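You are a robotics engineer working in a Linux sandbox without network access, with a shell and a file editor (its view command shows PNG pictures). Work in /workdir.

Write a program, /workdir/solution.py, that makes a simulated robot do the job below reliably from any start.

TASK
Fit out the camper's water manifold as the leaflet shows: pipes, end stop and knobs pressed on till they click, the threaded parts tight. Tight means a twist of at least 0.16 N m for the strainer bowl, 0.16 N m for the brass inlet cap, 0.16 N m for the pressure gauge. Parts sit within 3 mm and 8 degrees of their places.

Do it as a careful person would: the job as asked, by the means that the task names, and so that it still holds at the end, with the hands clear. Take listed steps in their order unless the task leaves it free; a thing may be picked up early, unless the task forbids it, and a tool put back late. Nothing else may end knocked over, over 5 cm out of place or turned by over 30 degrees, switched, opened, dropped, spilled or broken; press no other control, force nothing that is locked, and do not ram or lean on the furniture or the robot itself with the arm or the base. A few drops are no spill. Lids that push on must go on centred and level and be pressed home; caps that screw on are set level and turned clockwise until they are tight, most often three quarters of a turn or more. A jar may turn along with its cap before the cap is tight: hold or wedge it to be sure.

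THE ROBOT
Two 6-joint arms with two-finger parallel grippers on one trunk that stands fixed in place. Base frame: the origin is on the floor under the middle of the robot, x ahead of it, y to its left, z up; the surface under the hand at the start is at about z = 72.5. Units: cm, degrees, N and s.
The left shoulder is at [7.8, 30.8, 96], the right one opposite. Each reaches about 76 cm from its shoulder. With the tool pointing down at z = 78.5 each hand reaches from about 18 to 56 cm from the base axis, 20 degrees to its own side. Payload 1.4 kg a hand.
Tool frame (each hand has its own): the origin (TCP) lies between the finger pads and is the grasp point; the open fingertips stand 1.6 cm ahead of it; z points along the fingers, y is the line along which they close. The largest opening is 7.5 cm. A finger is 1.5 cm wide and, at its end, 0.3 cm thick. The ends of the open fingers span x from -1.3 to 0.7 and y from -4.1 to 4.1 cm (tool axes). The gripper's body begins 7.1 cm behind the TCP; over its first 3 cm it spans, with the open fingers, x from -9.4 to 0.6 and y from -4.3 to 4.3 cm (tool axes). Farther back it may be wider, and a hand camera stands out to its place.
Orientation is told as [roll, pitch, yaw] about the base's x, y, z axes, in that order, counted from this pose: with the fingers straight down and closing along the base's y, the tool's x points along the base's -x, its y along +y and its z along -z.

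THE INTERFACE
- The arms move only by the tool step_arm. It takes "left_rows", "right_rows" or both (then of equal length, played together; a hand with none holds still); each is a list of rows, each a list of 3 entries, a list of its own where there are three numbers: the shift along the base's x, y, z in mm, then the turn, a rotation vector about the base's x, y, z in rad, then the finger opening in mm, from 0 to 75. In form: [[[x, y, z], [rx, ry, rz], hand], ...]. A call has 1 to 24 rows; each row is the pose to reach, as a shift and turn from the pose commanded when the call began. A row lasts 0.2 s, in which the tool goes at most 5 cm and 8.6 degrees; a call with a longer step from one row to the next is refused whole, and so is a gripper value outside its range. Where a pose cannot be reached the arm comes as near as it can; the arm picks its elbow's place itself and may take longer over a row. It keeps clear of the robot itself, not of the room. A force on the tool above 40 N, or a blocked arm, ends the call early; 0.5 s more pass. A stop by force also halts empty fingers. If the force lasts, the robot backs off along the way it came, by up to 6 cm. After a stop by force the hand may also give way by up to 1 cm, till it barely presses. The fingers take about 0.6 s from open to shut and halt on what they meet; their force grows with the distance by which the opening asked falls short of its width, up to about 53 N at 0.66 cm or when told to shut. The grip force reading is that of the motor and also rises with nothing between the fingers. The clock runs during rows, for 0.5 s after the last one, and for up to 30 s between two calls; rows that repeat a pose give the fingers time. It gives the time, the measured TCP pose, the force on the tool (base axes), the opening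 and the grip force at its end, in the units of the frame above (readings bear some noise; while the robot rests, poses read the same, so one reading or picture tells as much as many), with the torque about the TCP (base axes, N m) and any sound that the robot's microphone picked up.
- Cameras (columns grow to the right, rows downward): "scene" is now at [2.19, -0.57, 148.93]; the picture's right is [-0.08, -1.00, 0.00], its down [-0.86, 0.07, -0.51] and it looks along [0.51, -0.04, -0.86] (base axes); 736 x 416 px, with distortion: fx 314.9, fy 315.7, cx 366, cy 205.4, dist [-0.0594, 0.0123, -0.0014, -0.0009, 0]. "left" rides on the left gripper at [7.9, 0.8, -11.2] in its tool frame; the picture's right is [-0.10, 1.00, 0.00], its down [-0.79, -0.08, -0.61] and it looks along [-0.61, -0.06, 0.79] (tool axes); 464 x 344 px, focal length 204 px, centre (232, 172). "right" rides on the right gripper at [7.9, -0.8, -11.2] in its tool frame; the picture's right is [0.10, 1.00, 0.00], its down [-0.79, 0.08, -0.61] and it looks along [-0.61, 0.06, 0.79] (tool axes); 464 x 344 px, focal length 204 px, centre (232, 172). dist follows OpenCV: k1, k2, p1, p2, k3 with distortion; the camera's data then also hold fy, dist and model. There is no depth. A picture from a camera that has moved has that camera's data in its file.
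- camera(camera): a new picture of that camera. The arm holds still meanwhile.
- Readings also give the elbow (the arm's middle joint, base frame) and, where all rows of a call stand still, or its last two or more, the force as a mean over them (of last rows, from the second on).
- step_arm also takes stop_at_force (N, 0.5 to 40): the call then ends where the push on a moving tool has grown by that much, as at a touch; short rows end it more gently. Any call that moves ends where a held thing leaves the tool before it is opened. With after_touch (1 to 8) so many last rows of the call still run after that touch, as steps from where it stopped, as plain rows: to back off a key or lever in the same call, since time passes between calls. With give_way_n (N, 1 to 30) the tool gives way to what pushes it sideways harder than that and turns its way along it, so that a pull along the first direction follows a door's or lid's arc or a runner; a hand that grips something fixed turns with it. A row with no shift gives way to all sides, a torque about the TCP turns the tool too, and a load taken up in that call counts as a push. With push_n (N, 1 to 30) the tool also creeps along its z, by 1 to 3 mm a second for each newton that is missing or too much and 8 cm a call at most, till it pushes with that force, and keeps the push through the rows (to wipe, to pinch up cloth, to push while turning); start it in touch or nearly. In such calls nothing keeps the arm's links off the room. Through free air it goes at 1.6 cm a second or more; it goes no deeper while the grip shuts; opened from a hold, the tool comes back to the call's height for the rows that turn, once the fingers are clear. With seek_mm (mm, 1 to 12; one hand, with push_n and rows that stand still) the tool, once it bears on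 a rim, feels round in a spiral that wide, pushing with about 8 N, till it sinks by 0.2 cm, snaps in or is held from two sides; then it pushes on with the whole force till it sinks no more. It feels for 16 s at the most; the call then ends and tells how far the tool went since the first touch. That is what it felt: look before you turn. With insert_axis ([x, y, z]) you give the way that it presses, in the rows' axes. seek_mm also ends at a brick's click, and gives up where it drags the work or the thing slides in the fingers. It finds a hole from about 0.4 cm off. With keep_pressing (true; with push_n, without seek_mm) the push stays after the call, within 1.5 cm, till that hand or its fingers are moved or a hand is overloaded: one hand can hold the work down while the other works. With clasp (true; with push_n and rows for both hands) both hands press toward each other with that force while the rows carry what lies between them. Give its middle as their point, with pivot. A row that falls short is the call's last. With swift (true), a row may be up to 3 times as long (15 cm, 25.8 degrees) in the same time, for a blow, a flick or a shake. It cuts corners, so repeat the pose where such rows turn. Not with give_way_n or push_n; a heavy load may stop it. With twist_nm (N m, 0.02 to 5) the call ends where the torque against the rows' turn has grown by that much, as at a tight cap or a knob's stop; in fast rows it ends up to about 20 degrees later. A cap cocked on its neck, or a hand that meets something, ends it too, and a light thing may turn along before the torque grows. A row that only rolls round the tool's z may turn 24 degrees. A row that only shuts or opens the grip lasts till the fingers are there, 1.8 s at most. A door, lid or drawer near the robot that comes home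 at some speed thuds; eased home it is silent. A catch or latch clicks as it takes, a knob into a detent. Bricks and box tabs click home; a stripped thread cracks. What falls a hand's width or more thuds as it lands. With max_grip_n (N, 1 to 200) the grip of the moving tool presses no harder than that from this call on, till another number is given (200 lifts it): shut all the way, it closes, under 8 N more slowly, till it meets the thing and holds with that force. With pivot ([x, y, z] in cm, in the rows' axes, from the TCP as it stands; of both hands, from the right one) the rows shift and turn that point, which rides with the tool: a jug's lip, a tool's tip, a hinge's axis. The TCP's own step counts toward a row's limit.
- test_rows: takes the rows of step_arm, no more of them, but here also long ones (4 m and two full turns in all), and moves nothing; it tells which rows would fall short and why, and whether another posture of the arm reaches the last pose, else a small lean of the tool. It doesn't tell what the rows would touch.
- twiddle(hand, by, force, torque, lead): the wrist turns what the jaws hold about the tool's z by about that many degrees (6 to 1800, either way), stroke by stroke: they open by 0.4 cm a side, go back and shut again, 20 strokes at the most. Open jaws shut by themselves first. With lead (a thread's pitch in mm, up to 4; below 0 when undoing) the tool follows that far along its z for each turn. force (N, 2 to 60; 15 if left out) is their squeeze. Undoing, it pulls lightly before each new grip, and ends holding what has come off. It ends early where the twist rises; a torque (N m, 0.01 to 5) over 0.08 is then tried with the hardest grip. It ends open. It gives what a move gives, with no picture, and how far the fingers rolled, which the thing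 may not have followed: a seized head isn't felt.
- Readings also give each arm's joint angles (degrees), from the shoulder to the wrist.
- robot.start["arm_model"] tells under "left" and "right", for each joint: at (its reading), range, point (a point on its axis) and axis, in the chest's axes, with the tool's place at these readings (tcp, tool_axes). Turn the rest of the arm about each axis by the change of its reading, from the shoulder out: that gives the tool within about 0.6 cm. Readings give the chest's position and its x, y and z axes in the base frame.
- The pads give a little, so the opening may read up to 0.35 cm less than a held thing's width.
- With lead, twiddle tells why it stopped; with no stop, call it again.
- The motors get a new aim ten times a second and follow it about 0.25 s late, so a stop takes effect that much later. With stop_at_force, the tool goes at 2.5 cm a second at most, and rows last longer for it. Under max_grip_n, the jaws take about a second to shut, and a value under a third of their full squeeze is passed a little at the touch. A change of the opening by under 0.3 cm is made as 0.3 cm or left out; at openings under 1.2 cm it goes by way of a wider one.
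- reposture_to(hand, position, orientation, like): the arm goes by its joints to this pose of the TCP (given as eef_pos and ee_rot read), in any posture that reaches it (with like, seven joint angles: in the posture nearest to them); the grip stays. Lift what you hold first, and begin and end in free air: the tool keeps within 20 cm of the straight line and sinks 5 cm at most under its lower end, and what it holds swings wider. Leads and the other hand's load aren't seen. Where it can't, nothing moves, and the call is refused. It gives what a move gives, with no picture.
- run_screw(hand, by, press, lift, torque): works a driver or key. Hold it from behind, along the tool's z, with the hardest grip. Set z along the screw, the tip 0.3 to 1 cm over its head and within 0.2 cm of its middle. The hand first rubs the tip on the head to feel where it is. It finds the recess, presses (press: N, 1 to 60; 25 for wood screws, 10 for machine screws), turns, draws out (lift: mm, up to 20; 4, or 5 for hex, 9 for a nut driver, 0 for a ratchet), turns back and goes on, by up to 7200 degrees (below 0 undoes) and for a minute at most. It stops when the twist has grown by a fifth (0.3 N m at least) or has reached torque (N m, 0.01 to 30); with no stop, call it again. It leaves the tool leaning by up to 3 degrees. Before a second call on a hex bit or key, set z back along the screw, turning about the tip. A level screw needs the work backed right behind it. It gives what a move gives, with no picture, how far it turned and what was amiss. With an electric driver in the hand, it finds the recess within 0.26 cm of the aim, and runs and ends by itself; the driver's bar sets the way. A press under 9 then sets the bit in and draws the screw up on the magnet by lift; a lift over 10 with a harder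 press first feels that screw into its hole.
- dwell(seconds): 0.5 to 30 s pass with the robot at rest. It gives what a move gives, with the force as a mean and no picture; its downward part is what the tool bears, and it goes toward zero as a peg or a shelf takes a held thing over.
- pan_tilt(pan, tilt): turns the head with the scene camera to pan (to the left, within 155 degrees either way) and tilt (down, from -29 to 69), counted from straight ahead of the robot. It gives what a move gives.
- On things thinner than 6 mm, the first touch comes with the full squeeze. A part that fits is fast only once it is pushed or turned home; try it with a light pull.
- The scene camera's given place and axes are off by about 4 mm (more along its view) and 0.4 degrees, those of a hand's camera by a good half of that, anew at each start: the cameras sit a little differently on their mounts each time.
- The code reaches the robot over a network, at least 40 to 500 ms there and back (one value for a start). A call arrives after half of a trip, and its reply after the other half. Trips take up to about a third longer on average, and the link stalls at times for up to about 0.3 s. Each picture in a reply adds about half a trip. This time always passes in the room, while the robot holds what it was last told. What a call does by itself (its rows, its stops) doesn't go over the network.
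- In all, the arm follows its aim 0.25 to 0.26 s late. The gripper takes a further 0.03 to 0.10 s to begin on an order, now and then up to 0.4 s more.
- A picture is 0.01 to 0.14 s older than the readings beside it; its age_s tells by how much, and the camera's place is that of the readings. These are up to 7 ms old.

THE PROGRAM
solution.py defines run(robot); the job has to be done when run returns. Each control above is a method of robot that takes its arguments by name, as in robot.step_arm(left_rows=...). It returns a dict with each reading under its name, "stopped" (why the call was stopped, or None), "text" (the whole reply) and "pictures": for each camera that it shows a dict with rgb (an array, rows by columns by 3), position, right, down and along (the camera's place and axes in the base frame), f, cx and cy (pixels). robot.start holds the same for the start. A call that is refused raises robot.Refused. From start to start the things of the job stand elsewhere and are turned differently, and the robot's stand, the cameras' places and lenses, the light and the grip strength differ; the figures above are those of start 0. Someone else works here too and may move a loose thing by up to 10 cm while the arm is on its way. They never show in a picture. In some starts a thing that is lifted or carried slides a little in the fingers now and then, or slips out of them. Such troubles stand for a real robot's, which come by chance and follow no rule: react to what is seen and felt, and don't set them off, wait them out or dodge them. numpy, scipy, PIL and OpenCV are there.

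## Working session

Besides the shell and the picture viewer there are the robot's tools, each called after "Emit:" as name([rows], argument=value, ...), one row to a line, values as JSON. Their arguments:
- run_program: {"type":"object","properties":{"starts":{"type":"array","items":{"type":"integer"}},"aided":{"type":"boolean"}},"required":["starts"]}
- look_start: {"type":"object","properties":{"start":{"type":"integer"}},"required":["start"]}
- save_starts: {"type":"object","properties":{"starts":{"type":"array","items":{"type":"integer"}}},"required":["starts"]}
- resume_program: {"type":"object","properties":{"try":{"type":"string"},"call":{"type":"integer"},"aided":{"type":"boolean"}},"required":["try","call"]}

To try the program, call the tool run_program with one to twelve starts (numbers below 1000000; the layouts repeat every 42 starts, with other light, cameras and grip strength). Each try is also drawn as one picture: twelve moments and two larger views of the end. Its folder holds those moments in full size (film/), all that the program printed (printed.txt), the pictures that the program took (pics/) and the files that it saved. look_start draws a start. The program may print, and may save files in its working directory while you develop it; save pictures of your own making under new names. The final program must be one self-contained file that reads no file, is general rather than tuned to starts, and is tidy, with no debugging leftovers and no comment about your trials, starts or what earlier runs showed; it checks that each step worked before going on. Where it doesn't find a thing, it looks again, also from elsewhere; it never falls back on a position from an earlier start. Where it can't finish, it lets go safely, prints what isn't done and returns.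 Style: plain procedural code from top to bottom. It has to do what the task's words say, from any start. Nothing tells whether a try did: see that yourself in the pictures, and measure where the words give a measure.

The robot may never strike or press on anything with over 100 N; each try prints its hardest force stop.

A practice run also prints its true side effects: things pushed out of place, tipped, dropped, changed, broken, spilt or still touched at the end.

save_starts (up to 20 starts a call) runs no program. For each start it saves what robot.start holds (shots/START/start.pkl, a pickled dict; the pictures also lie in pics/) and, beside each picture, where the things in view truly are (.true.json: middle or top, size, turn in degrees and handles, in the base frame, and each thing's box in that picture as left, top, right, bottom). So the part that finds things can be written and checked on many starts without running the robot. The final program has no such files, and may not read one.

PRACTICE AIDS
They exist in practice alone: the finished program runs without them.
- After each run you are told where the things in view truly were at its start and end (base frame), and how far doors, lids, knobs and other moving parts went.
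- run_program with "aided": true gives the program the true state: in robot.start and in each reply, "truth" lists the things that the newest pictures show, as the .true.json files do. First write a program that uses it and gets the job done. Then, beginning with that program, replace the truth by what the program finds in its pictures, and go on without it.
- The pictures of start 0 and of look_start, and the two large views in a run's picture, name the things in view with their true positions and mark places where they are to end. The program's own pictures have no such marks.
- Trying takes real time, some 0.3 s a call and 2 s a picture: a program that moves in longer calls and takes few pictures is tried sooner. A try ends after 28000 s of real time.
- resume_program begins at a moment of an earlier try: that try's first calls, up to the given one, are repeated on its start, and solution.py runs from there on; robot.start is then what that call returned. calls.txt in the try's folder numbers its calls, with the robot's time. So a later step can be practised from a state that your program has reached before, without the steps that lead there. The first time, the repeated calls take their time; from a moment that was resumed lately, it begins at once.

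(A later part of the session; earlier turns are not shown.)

```bash
cd /workdir && cat src/g_skill.py | head -n 300
```

```text
# ---------------------------------------------------------------- getting to know the table and the arms

def survey(job):
    """Finds the panel and the loose parts afresh, with the head turned other ways while something is missing."""
    for arm in job["arms"].values():
        park(job, arm)
    job["parts"] = [part for part in job["parts"] if "seat" in part]
    for pan, tilt in ((0, 58), (20, 54), (-22, 54), (0, 46)):
        job["robot"].pan_tilt(pan=pan, tilt=tilt)
        view = new_view(take_picture(job, "scene"))
        balance(view, project(view, MAP[36:100:4, 70:230:4]))
        if find_panel(job, view):
            if "table" not in job:
                job["table"] = find_table(view)
            job["leaflet"], job["board"] = find_leaflet(job, view), find_board(job, view)
            find_parts(job, view)
            job["clutter"] = find_clutter(job, view)
            trace('SURVEY', missing_kinds(job), len(job['clutter']), job['board'][0])  # dev
            if not missing_kinds(job):
                break
    if "table" not in job:
        raise Setback("the manifold panel is nowhere to be seen")


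def take_turn(job, arm):
    """Clears the table for one arm."""
    for other in job["arms"].values():
        if other is not arm:
            park(job, other)


def calibrate(job, arm):
    """Looks at the panel from several postures to learn how far the arm's readings are off."""
    take_turn(job, arm)
    hand, good = arm["hand"], 0
    distance, way = norm((job["origin"] - shoulder(hand)) * LEVEL), bearing(hand, job["origin"])
    for aside, reach, height, tilt, yaw in ((0, 42, 20, 15, 0), (22, 37, 15, 8, -25), (-6, 54, 14, 32, 30),
                                            (0, 36, 22, 10, 15), (8, 48, 17, 25, -15)):
        spot = shoulder(hand) + turn(UP * (way + SIDE[hand] * aside * DEG))[:, 0] * min(reach, distance - 4)
        travel(job, arm, LEVEL * spot + UP * (TABLE + height), tool_axes(way + SIDE[hand] * yaw * DEG, tilt * DEG), 6)
        if arm["lens"] is arm["given lens"]:
            locate_lens(arm, take_picture(job, hand), job["reply"][hand + "_width"])
        good += look(job, arm)["anchored"]
        if good == 3:
            arm["calibrated"] = True
            trace('CALIB', hand, arm['errors'][:9] / DEG, arm['errors'][9:12])  # dev
            return
    raise Setback(f"the {hand} hand's camera does not find the panel")


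def search_by_hand(job, kind):
    """Looks over the table with the hands' cameras for a part that the head doesn't see."""
    for hand, arm in job["arms"].items():
        for yaw, reach, tilt in ((-35, 50, 22), (-10, 50, 22), (15, 50, 22), (0, 27, 0), (-45, 32, 0)):
            take_turn(job, arm)
            spot = shoulder(hand) + turn(UP * SIDE[hand] * yaw * DEG) @ [reach, 0, -4]
            travel(job, arm, spot, tool_axes(SIDE[hand] * yaw * DEG, tilt * DEG), 4)
            find_parts(job, look(job, arm))
            if loose_parts(job, kind):
                return
    job["range"] += 12
    raise Setback(f"the {kind} is nowhere to be seen")


# ---------------------------------------------------------------- picking up and setting down

def loose_parts(job, kind=None):
    return [part for part in job["parts"] if part["state"] == "loose" and kind in (None, part["kind"])]


def way_out(axes):
    """A steep way up along which the open jaws pass what lies between them."""
    return unit(UP - 0.6 * axes[2, 1] * axes[:, 1])


def rise(job, arm, height):
    tcp, axes = true_pose(arm, arm["aim"])
    creep(job, arm, tcp + height * (UP if arm["held"] else way_out(axes)), axes)


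def sight_neighbours(job, view, part):
    """Refines the places of the loose parts round a part, which the hand has to keep clear of."""
    for other in loose_parts(job):
        if other is not part and norm(other["foot"] - part["foot"]) < 12:
            fit = fit_part(job, view, other, other["foot"], other["axis"], 0.4 * np.eye(6, 2), (6, 3, 2))
            if fit.share > 0.7:
                other["foot"] = fit.foot


def look_from_aside(job, arm, part, axes):
    """Looks at a part once more with the wrist rolled by a quarter turn, which swings the camera round it."""
    rolled = axes @ turn(UP * np.copysign(np.pi / 2, arm["aim"][5]))
    go_over(job, arm, middle_of(part) - 4.5 * axes[:, 2], rolled)
    with suppress(Setback):
        sight_part(job, look(job, arm), part)


def approach(job, arm, part, grip):
    """Hovers over a part and looks at it. Returns the tool's axes for the grip, or None if it no longer suits."""
    take_turn(job, arm)
    arm["opening"] = float(opening_for(grip))
    planned, tcp, axes = best_stance(*stances(job, arm, part, part["foot"], part["axis"], grip[None]))
    for _ in range(4):
        job["trying"] = [(tcp, axes)]
        go_over(job, arm, tcp + 4 * way_out(axes), axes)
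        view = look(job, arm)
        doubtful = not sight_part(job, view, part) and len(part["votes"]) == 1
        sight_neighbours(job, view, part)
        if doubtful:
            look_from_aside(job, arm, part, axes)
        choices = stances(job, arm, part, part["foot"], part["axis"], grip[None])
        if choices[0].min() > planned + 1.5:
            break
        _, new_tcp, new_axes = best_stance(*choices)
        if not doubtful and norm(new_tcp - tcp) < 1.2 and norm(turn_vector(new_axes @ axes.T)) < 15 * DEG:
            return new_axes
        tcp, axes = new_tcp, new_axes
    return None


def grasp(job, arm, kind, grip, force=200):
    """Shuts the fingers and checks that they met the part."""
    width = set_fingers(job, arm, 0, force)
    trace('grasp', width, grip[7]) if abs(width - grip[7]) > .4 else 0  # dev
    if abs(width + 0.15 - grip[7]) > 0.45 + abs(grip[4]):
        set_fingers(job, arm, max(width + 1, opening_for(grip)))
        raise Setback(f"the fingers did not get hold of the {kind}")


def note_load(arm, part, grip, foot, axis):
    """Notes that the arm holds a part, with the grip that was planned and the pose in the tool that it got."""
    part["gripped"] = part["in hand"] = foot, axis
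    part["state"], part["grip"], arm["held"] = "held", grip, part


def pick_up(job, arm, part, grip, axes):
    """Goes down round a sighted part, fixes its place by a second line of sight, grips it and lifts it."""
    balls, offset, (foot, depth) = hand_balls(arm["hand"], arm["opening"]), -axes @ grip[:3], part["seen"]
    dip = UP * max(0.15 - clearance(job, balls, part["foot"] + offset[None], axes[None])[1].min(), 0)
    freedom = np.c_[np.diag([0.13, 0.13, 0.1, 0.02, 0.02, 0.07]), depth]
    for height in (3, 0.7):
        creep(job, arm, foot + offset + dip + height * way_out(axes), axes)
    for _ in range(2):
        settle(job, arm, foot + offset + dip + 0.15 * UP, axes, 0.3)
        view = look(job, arm)
        fit = fit_part(job, view, part, foot, part["axis"], freedom, (7, 4, 2))
        shift = norm(fit.foot - foot) * (fit.share > 0.38)
        tr(job, 'low', part, *fit[:3], 'by', 10 * (fit.foot - foot), dip[2])  # dev
        foot, part["axis"] = fit[:2] if shift else (foot, part["axis"])
        if shift < 0.6:
            break
    if settle(job, arm, foot + offset + dip, axes, 0.15, 3) > 0.4:
        raise Setback(f"the hand does not get down to the {part['kind']}")
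    if dip.any():
        follow(job, arm, shaken([joints_for(arm, foot + offset, axes)] * 6, 1.5))
    tcp, axes = pose_now(job, arm)
    grasp(job, arm, part["kind"], grip, 200 if grip[6] < 1.5 and not dip.any() else 12)
    foot, axis = axes.T @ (foot - tcp), axes.T @ part["axis"]
    foot[1], axis[1] = grip[1], grip[4]
    note_load(arm, part, grip, foot, unit(axis))
    rise(job, arm, 3)
    job["trying"] = []


def still_holds(job, arm):
    return job["reply"][arm["hand"] + "_width"] > 0.8


def sight_load(job, arm):
    """Finds how the held part sits between the fingers, where it may have slid down or turned."""
    part, view = arm["held"], look(job, arm)
    if not still_holds(job, arm):
        raise Setback(f"the {part['kind']} has slipped out of the fingers")
    (tcp, axes), (foot, axis) = view["tool"], part["gripped"]
    skew = 0.12 * (abs(axis[1]) > 0.2)
    freedom = np.kron(np.eye(2), axes) @ np.diag([0.2, 0.07, 0.2, 0.01 + skew, 0.05 + skew, 0.01 + skew])
    best = unmoved = fit_part(job, view, part, tcp + axes @ foot, axes @ axis, freedom, (6, 3, 2))
    to_beat = best.share + 0.06
    for angle in (0, -0.3, 0.3, -0.6, 0.6):
        for slide in (0, -0.5, -1, -1.5, 0.5) if not angle or best.share < 0.6 else ():
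            turned = axes @ turn([0, angle, 0])
            guess = tcp + axes @ PADS[0] + turned @ (foot - PADS[0])
            fit = fit_part(job, view, part, guess + slide * UP, turned @ axis,
                           np.c_[freedom * (2 if angle else 1), 0.6 * np.eye(6)[2]], (6, 4, 3, 2))
            merit = fit.share - 0.14 * bool(angle)
            if merit > to_beat and explains_more(view, part["kind"], fit, unmoved):
                best, to_beat = fit, merit
    tr(job, 'load', part, *best[:3], 'slid', 10 * (axes.T @ (best[0] - tcp) - foot), 'MULTI' if best is not unmoved else '')  # dev
    if best.share > 0.3:
        part["in hand"] = axes.T @ (best.foot - tcp), axes.T @ best.axis
    if best.share > 0.5 and best is not unmoved:
        part["gripped"] = part["in hand"]


def grip_now(arm):
    return np.r_[(*arm["held"]["in hand"], arm["held"]["grip"][6:])]


def holding_at(arm, foot, axes, axis=UP):
    """The tool pose, with axes near those given, that has the held part at foot and axis."""
    own_foot, own_axis = arm["held"]["in hand"]
    axes = swing(axes @ own_axis, axis) @ axes
    return foot - axes @ own_foot, axes


def load_pose(job, arm):
    tcp, axes = pose_now(job, arm)
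    return tcp + axes @ arm["held"]["in hand"][0], axes @ arm["held"]["in hand"][1]


def let_go(job, arm):
    """Opens the fingers, notes where the part stays, and lifts the hand off it."""
    part = arm["held"]
    part["foot"], part["axis"] = load_pose(job, arm)
    part["state"], part["votes"], arm["held"] = "loose", [], None
    if "seat" in part:
        part.update(state="seated", foot=seat_place(job, part["seat"], KINDS[part["kind"]].home), axis=UP)
    set_fingers(job, arm, job["reply"][arm["hand"] + "_width"] + 1.7)
    rise(job, arm, 3.5)


def set_down(job, arm, foot, axis):
    part = arm["held"]
    axes = best_stance(*stances(job, arm, part, foot, axis, part["grip"][None], 15, 0.17))[2]
    go_over(job, arm, *holding_at(arm, foot + UP, axes, axis))
    sight_load(job, arm)
    tcp, axes = holding_at(arm, foot, axes, axis)
    heights = clearance(job, hand_balls(arm["hand"], 4), tcp[None], axes[None])[1]
    settle(job, arm, tcp - UP * min(heights.min(), 0.12), axes, tries=1)
    let_go(job, arm)


def put_aside(job, arm):
    """Sets the held part down on a free spot: so that it rests there, or else as low as the hand can bring it."""
    part, hand = arm["held"], arm["hand"]
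    part["grip"] = grip_now(arm)
    places = resting_places(job, part)
    costs = [stances(job, arm, part, foot, axis, part["grip"][None], 15, 0.17)[0].min() + cost
             for foot, axis, cost in places]
    if np.isfinite(min(costs)):
        set_down(job, arm, *places[np.argmin(costs)][:2])
    else:
        spot = min(places, key=lambda place: abs(norm(place[0] - shoulder(hand)) - 45))[0]
        go_over(job, arm, spot, tool_axes(bearing(hand, spot), 0), 0.8)
        let_go(job, arm)


def drag(job, part):
    """Draws a part to where it can be gripped, with the shut fingers hooked over it."""
    way, arm, axes = plan_drag(job, part)
    take_turn(job, arm)
    arm["opening"], planned = 6.0, behind(part, way) - axes @ TIP
    go_over(job, arm, planned + 3 * (UP + way), axes)
    sight_part(job, look(job, arm), part)
    tcp = behind(part, way) - axes @ TIP
    if norm(tcp - planned) < 2:
        set_fingers(job, arm, 0, 12)
        for height in (2, 0):
            settle(job, arm, tcp + height * UP, axes, tries=1)
            trace('drag', pose_now(job, arm)[0] - tcp - height * UP)  # dev
        creep(job, arm, tcp + DRAG * way, axes)
        rise(job, arm, 4)
        part.update(foot=part["foot"] + (DRAG - 1) * way, votes=[])


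def fetch(job, seat, aside=None):
    """Gets a part for the seat into a hand with a grip that suits the seat, or only moves the given part aside."""
    for _ in range(8):
        if not loose_parts(job, seat[0]):
            search_by_hand(job, seat[0])
        part, arm, grip, place = plan(job, [aside] if aside else loose_parts(job, seat[0]), seat, bool(aside))
        if arm is None:
            drag(job, part)
        elif (axes := approach(job, arm, part, grip)) is not None:
            pick_up(job, arm, part, grip, axes)
            if place:
                set_down(job, arm, *place[:2])
            if aside or not place:
                return arm
    raise Setback(f"the {seat[0]} would not come to lie so that it can be fitted")


# ---------------------------------------------------------------- fitting the parts

def pressing(arm, foot, axes, force):
    """The joint angles to ask for so that the held part, upright at foot, bears down with this force."""
    return leaning(arm["hand"], joints_for(arm, *holding_at(arm, foot, axes)), arm["held"]["in hand"][0], force)


def hover(job, arm, seat):
    """Brings the held part to just over its seat, and returns the tool's axes there."""
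    part = arm["held"]
    rim = KINDS[part["kind"]].rim
    axes = best_stance(*seat_stances(job, arm, part, seat, part["grip"][None]))[2]
    go_over(job, arm, *holding_at(arm, seat_place(job, seat, rim + 1.5), axes), 2.5)
    sight_load(job, arm)
    grip, planned = grip_now(arm), part["grip"]
    if norm(grip[:3] - planned[:3]) > 0.5 or angle_between(grip[3:6], planned[3:6]) > 6 * DEG:
        axes = best_stance(*seat_stances(job, arm, part, seat, grip[None]))[2]
    top = KINDS["screen"].home + length_of("screen") if part["kind"] == "bowl" else rim
```

```bash
cd /workdir && cat src/g_skill.py | tail -n +301; cat src/h_run.py src/dev.py
```

```text
    settle(job, arm, *holding_at(arm, seat_place(job, seat, top + 0.7), axes))
    sight_load(job, arm)
    if top > rim:
        settle(job, arm, *holding_at(arm, seat_place(job, seat, top + 0.5), axes))
        comes_off(job, arm, seat, axes)
        sight_load(job, arm)
    return axes


def comes_off(job, arm, seat, axes):
    """Moves the held part gently to a little over the seat's rim. Returns whether it has come free of the seat."""
    rim = KINDS[arm["held"]["kind"]].rim
    way = way_to(arm, *holding_at(arm, seat_place(job, seat, rim + 0.9), axes), 0.2)
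    follow(job, arm, shaken(np.vstack([way, [way[-1]] * 6]), 1.7))
    trace('pull', load_pose(job, arm)[0] - seat_place(job, seat, rim))  # dev
    return load_pose(job, arm)[0][2] > TABLE + rim + 0.3


def enter(job, arm, seat, axes):
    """Lowers the held part onto the seat and feels round in a spiral till it sinks. Returns whether it did."""
    kind = KINDS[arm["held"]["kind"]]
    rim = wanted = seat_place(job, seat, kind.rim)
    heights = np.r_[[0.6] * 4, np.linspace(0.6, -0.15, 12), [-0.15] * 3]
    follow(job, arm, shaken([pressing(arm, rim + UP * height, axes, 0) for height in heights], 2))
    job["drift"], correction = 0.25, np.zeros(3)
    for count in range(14):
        foot = load_pose(job, arm)[0]
        if foot[2] < TABLE + kind.sunk:
            trace('entered', count, 10 * (foot - rim))  # dev
            return True
        correction += 0.7 * (wanted - foot) * LEVEL * bool(count)
        wanted = rim + turn(UP * 1.3 * count)[:, 0] * 0.08 * max(count - 1, 0) ** 0.7
        aim = LEVEL * (wanted + correction) + UP * (min(foot[2], rim[2]) - 0.15)
        follow(job, arm, shaken([pressing(arm, aim, axes, 1)] * 8, 2))
    trace('NOT entered', 10 * (foot - rim))  # dev
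    return False


def press(job, arm, seat, axes):
    """Presses the held part straight down: lightly, or harder and harder till it clicks. Returns whether it did."""
    kind = KINDS[arm["held"]["kind"]]
    most = 37.5 if kind.joint == "click" else 2.5
    if job["reply"][arm["hand"] + "_grasp_force"] < 0.8 * most:
        set_fingers(job, arm, 0)
    home, clicks = seat_place(job, seat, kind.home + 0.05), job["clicks"]
    for force in np.arange(2.5, most + 0.1, 2.5):
        ramp = np.linspace(pressing(arm, home, axes, force - 2.5), pressing(arm, home, axes, force), 6)
        if play(job, arm, shaken(ramp, 1.3))["stopped"] or job["clicks"] > clicks:
            break
    trace('pressed', force, job['clicks'] - clicks, 10 * (load_pose(job, arm)[0] - home), job['reply'][arm['hand'] + '_contact_force'])  # dev
    play(job, arm, np.linspace(arm["aim"], pressing(arm, home, axes, 0), 9)[1:])
    return job["clicks"] > clicks


def catch_thread(job, arm, seat, axes):
    """Gives the held part a first turn under a light push, and tries with a light pull whether it has caught."""
    foot = seat_place(job, seat, KINDS[arm["held"]["kind"]].sunk - 0.1)
    turns = turn(np.outer(DEG * np.r_[0, 0, 0, 0:-21:-2.5], UP)) @ axes
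    follow(job, arm, shaken([pressing(arm, foot, turned, 2.5) for turned in turns], 1.5))
    return not comes_off(job, arm, seat, turns[-1])


def standing_height(job, arm, part):
    """Looks how far above its place a part stands on its seat. That is infinite if the part isn't there."""
    view, kind = look(job, arm), KINDS[part["kind"]]
    freedom = np.diag([0.2, 0.2, 0.3, 0.05, 0.05, 0.05])
    best = at_home = fit_part(job, view, part, part["foot"], UP, freedom, (6, 3, 2))
    for height in np.arange(0.5, kind.rim - kind.home, 0.5):
        fit = fit_part(job, view, part, part["foot"] + height * UP, UP, freedom, (6, 3, 2))
        if fit.share > best.share + 0.06 and explains_more(view, part["kind"], fit, at_home):
            best = fit
    tr(job, 'SITS', part, *best[:3], 10 * (best.foot - part['foot']))  # dev
    offset = best.foot - part["foot"]
    return offset[2] if best.share > 0.25 and norm(LEVEL * offset) < 0.6 else np.inf


def set_on(job, arm, seat):
    """Puts the held part on its seat and lets go: pressed till it clicks, set down, or caught in its thread.

    A picture says least about the part's distance from the camera, so further tries vary that.
    """
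    part, axes = arm["held"], hover(job, arm, seat)
    kind = KINDS[part["kind"]]
    for farther in (0, 0.35, -0.35):
        foot, axis = part["in hand"]
        part["in hand"] = foot + farther * axes.T @ unit(LEVEL * (axes @ (foot - arm["lens"]))), axis
        if enter(job, arm, seat, axes) or kind.joint == "thread":
            part["seat"] = seat
            if kind.joint == "thread":
                stays = catch_thread(job, arm, seat, axes)
            else:
                part["done"] = press(job, arm, seat, axes)
                stays = part["done"] or kind.joint == "loose" or load_pose(job, arm)[0][2] < TABLE + kind.home + 0.2
            if stays:
                let_go(job, arm)
                part["done"] |= standing_height(job, arm, part) < 0.5 and kind.joint == "loose"
                return
            del part["seat"]
        comes_off(job, arm, seat, axes)
        sight_load(job, arm)
    raise Setback(f"the {part['kind']} would not go onto its seat")


def press_again(job, part):
    """Takes a fresh grip on a part that stands on its seat and presses it home, or else takes it off."""
    seat, grips, arms = part["seat"], grips_of(part["kind"]), list(job["arms"].values())
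    costs = grips[:, 6] + [seat_stances(job, arm, part, seat, grips)[0].min(1) + arm["parked"] for arm in arms]
    hand, choice = np.unravel_index(costs.argmin(), costs.shape)
    arm, grip = arms[hand], grips[choice]
    _, tcp, axes = best_stance(*seat_stances(job, arm, part, seat, grip[None]))
    take_turn(job, arm)
    arm["opening"] = float(opening_for(grip))
    go_over(job, arm, tcp + 3.5 * UP, axes)
    height = standing_height(job, arm, part)
    if np.isfinite(height):
        tcp = part["foot"] + (height + 0.2) * UP - axes @ grip[:3]
        creep(job, arm, tcp, axes)
        settle(job, arm, tcp, axes)
        grasp(job, arm, part["kind"], grip)
        note_load(arm, part, grip, grip[:3], grip[3:6])
        part["done"] = press(job, arm, seat, axes) or not comes_off(job, arm, seat, axes)
    if not part["done"]:
        del part["seat"]
        raise Setback(f"the {part['kind']} does not stay on its seat")
    let_go(job, arm)


def turned_since(job, arm, axes):
    return -turn_vector(pose_now(job, arm)[1] @ axes.T)[2]


def resists(job, arm, middle):
    """Asks for a small clockwise turn. Only a firm twist keeps the soft wrist two degrees short of it."""
    tcp, axes = pose_now(job, arm)
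    turns = turn(np.outer(-PROBE * np.array([0.25, 0.5, 0.75, 1, 1, 1]), UP))
    follow(job, arm, joints_for(arm, middle + turns @ (tcp - middle), turns @ axes))
    trace('probe', turned_since(job, arm, axes) / DEG, job['reply'][arm['hand'] + '_moment'][2])  # dev
    return turned_since(job, arm, axes) < PROBE - 2 * DEG


def screw_tight(job, part):
    """Turns a part that has caught its thread clockwise, stroke by stroke, till it resists in two grips running.

    A part that is neither seen nor felt on its seat counts as lost.
    """
    seat, kind = part["seat"], KINDS[part["kind"]]
    arm, grip, stroke = plan_strokes(job, part, seat)
    take_turn(job, arm)
    arm["opening"], resisted = float(opening_for(grip)), 0

    def tcp_for(axes):
        height = max(kind.home + 0.6 - PITCH * part["turned"] / (2 * np.pi), kind.home)
        return seat_place(job, seat, height) - axes @ grip[:3]

    go_over(job, arm, tcp_for(stroke[0]) + 2.5 * UP, stroke[0])
    if np.isinf(standing_height(job, arm, part)) and not part["turned"]:
        del part["seat"]
    creep(job, arm, tcp_for(stroke[0]), stroke[0])
    for _ in range(90):
        settle(job, arm, tcp_for(stroke[0]), stroke[0], 0.2)
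        miss = norm(look(job, arm)["tool"][0] - tcp_for(stroke[0]))
        if miss > 0.25 and settle(job, arm, tcp_for(stroke[0]), stroke[0], 0.2) > 0.6:
            raise Setback(f"the hand does not get down to the {part['kind']}")
        grasp(job, arm, part["kind"], grip, 105 / radius_of(part["kind"]))
        part["seat"], before = seat, pose_now(job, arm)[1]
        resisted = resisted + 1 if resists(job, arm, part["foot"]) else 0
        if not resisted:
            play(job, arm, joints_for(arm, tcp_for(stroke[2:]), stroke[2:]), twist_nm=TWIST)
        turned = turned_since(job, arm, before)
        part["turned"], job["drift"] = part["turned"] + turned, 0.2
        trace('stroke', round(turned / DEG), round(part['turned'] / DEG), bool(job['reply']['stopped']), job['reply'][arm['hand'] + '_moment'][2], [(t['yaw'], t['foot_top_z'][0], t['centre'][:2]) for t in [truth_near(middle_of(part) + UP * .3)] if t])  # dev
        set_fingers(job, arm, opening_for(grip))
        run_down = part["turned"] > 900 * DEG
        if resisted >= (2 if run_down else 4):
            rise(job, arm, 3.5)
            part["done"] = standing_height(job, arm, part) < 0.45 or run_down
            return
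        if part["turned"] > 2200 * DEG:
            break
        back = stroke[:max(int(turned / (4 * DEG)), 1)][::-2]
        follow(job, arm, shaken(joints_for(arm, tcp_for(back), back), 1.2))
    raise Setback(f"the {part['kind']} does not come tight")


# ---------------------------------------------------------------- the job

def free_hands(job):
    """Leaves what a hand still holds on its seat or on the table, and lifts the empty hands."""
    for arm in job["arms"].values():
        if arm["held"] and "seat" in arm["held"]:
            let_go(job, arm)
        elif arm["held"] and still_holds(job, arm):
            put_aside(job, arm)
        else:
            arm["held"] = None
            if not arm["opening"]:
                set_fingers(job, arm, max(job["reply"][arm["hand"] + "_width"] + 1.7, 3))
            if pose_now(job, arm)[0][2] < TABLE + 10:
                rise(job, arm, 4)


def part_on(job, seat):
    return next((part for part in job["parts"] if part.get("seat") == seat), None)


def left_to_do(job):
    done = [part["seat"] for part in job["parts"] if part["done"]]
    return [seat for step in STEPS for seat in step if seat not in done]


def clear_the_way(job):
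    """Moves those parts into the open that would be out of reach behind the parts fitted before them."""
    fitted = []
    for step in [[seat for seat in step if not part_on(job, seat)] for step in STEPS]:
        for seat in {seat[0]: seat for seat in step}.values():
            for part in loose_parts(job, seat[0]) if fitted else ():
                now, later = [min(stances(state, arm, part, part["foot"], part["axis"], grips_of(seat[0]))[0].min()
                                  for arm in job["arms"].values())
                              for state in (job, dict(job, parts=job["parts"] + fitted))]
                if later > now + 3:
                    fetch(job, seat, aside=part)
        fitted += [{"kind": seat[0], "foot": seat_place(job, seat, KINDS[seat[0]].home), "axis": UP, "state": "seated"}
                   for seat in step]


def fit_out(job, seat):
    if not part_on(job, seat):
        set_on(job, fetch(job, seat), seat)
    part = part_on(job, seat)
    if KINDS[seat[0]].joint == "thread":
        screw_tight(job, part)
    elif not part["done"]:
        press_again(job, part)
    if not part["done"]:
        raise Setback(f"the {seat[0]} does not sit right")


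def run(robot):
    job = {"robot": robot, "reply": robot.start, "arms": {hand: new_arm(robot.start, hand) for hand in SIDE},
           "origin": TABLE * UP, "axes": np.eye(3), "drift": 0, "parts": [], "clutter": NO_DRUMS, "clicks": 0,
           "range": 53, "trying": [], "failed": []}
    setbacks = []
    while left_to_do(job) and setbacks.count(left_to_do(job)[0]) < 6:
        try:
            free_hands(job)
            survey(job)
            for arm in job["arms"].values():
                if not arm["calibrated"]:
                    job["drift"] = 0
                    calibrate(job, arm)
            clear_the_way(job)
            for seat in left_to_do(job):
                fit_out(job, seat)
                if ONLY and len(left_to_do(job)) <= 13 - ONLY: return  # dev
        except (Setback, robot.Refused) as setback:
            print(f"Looking things over again, since {setback}.")
            trace('SETBACK', setback)  # dev
            job["failed"], job["trying"] = job["failed"] + job["trying"], []
            setbacks += left_to_do(job)[:1]
    try:
        free_hands(job)
        for arm in job["arms"].values():
            park(job, arm)
    except (Setback, robot.Refused) as setback:
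        print(f"The hands are not clear, since {setback}.")
    for seat in left_to_do(job):
        print(f"Not done: the {seat[0]}.")


import pickle, copy, time
np.set_printoptions(precision=2,suppress=True,linewidth=200)
LOG=[];NCALL=[0];TRUTH=[[]]
def trace(*a):
    with open('out.txt','a') as f: print(f'[{NCALL[0]}]',*[round(float(x),2) if isinstance(x,(float,np.floating)) else x for x in a],file=f)
def trace_move(arm,r,options):
    NCALL[0]+=1;TRUTH[0]=r.get('truth',[])
    extra=[l for l in r['text'].split('\n') if l and not l.startswith(('left','right','chest','head','time','stops so far'))]
    h=arm['hand']
    with open('moves.pkl','ab') as f: pickle.dump(dict(n=NCALL[0],hand=h,aim=arm['aim'],opt=options,r={k:v for k,v in r.items()}),f)
    extra=[l.replace('; the commanded pose is now the measured one',' C=M') for l in extra]
    if extra or r['stopped'] or set(options)-{'max_grip_n','twist_nm'}: trace('   >>',options,extra,r[h+'_eef_pos'],'F',r[h+'_contact_force'],'M',r[h+'_moment'],'w',r[h+'_width'],r[h+'_grasp_force'])
def trace_picture(job,cam,r):
    NCALL[0]+=1;TRUTH[0]=r.get('truth',[])
    with open('log.pkl','ab') as f: pickle.dump(dict(n=NCALL[0],cam=cam,pic=r['pictures'][cam],truth=r.get('truth'),job={k:v for k,v in job.items() if k!='robot'}),f)
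def truth_near(p):
    T=[t for t in TRUTH[0] if t['size'][0]<5]
    return min(T,key=lambda t:np.linalg.norm(np.array(t['centre'])-p)) if T else None
def tr(job,tag,part,foot,axis,*more):
    c=foot+axis*length_of(part['kind'])/2;t=truth_near(c)
    trace(tag,part['kind'],'ax',(axis[:2]/DEG).round(1) if axis[2]>.9 else axis,*more,*(['| err',(10*(c-t['centre'])).round(1),'tilt',t['tilt'],t['foot_top_z'][0],'yaw',t['yaw']] if t else []))
SH=[0,0,25];FOUND=[];ONLY=0
```

```bash
cd /workdir; cat tmp/m33.txt | tail -n 12; grep -n -i "drag\|hook" mock.py | head; wc -l mock.py
```

```text
Looking things over again, since the cap is not where it was seen.
Looking things over again, since the cap is not where it was seen.
Looking things over again, since the cap is not where it was seen.
Looking things over again, since the cap is not where it was seen.
Looking things over again, since the cap is not where it was seen.
Looking things over again, since the cap is not where it was seen.
Not done: the cap.
calls 519 222 s; not on: ['cap']
77 mock.py
```

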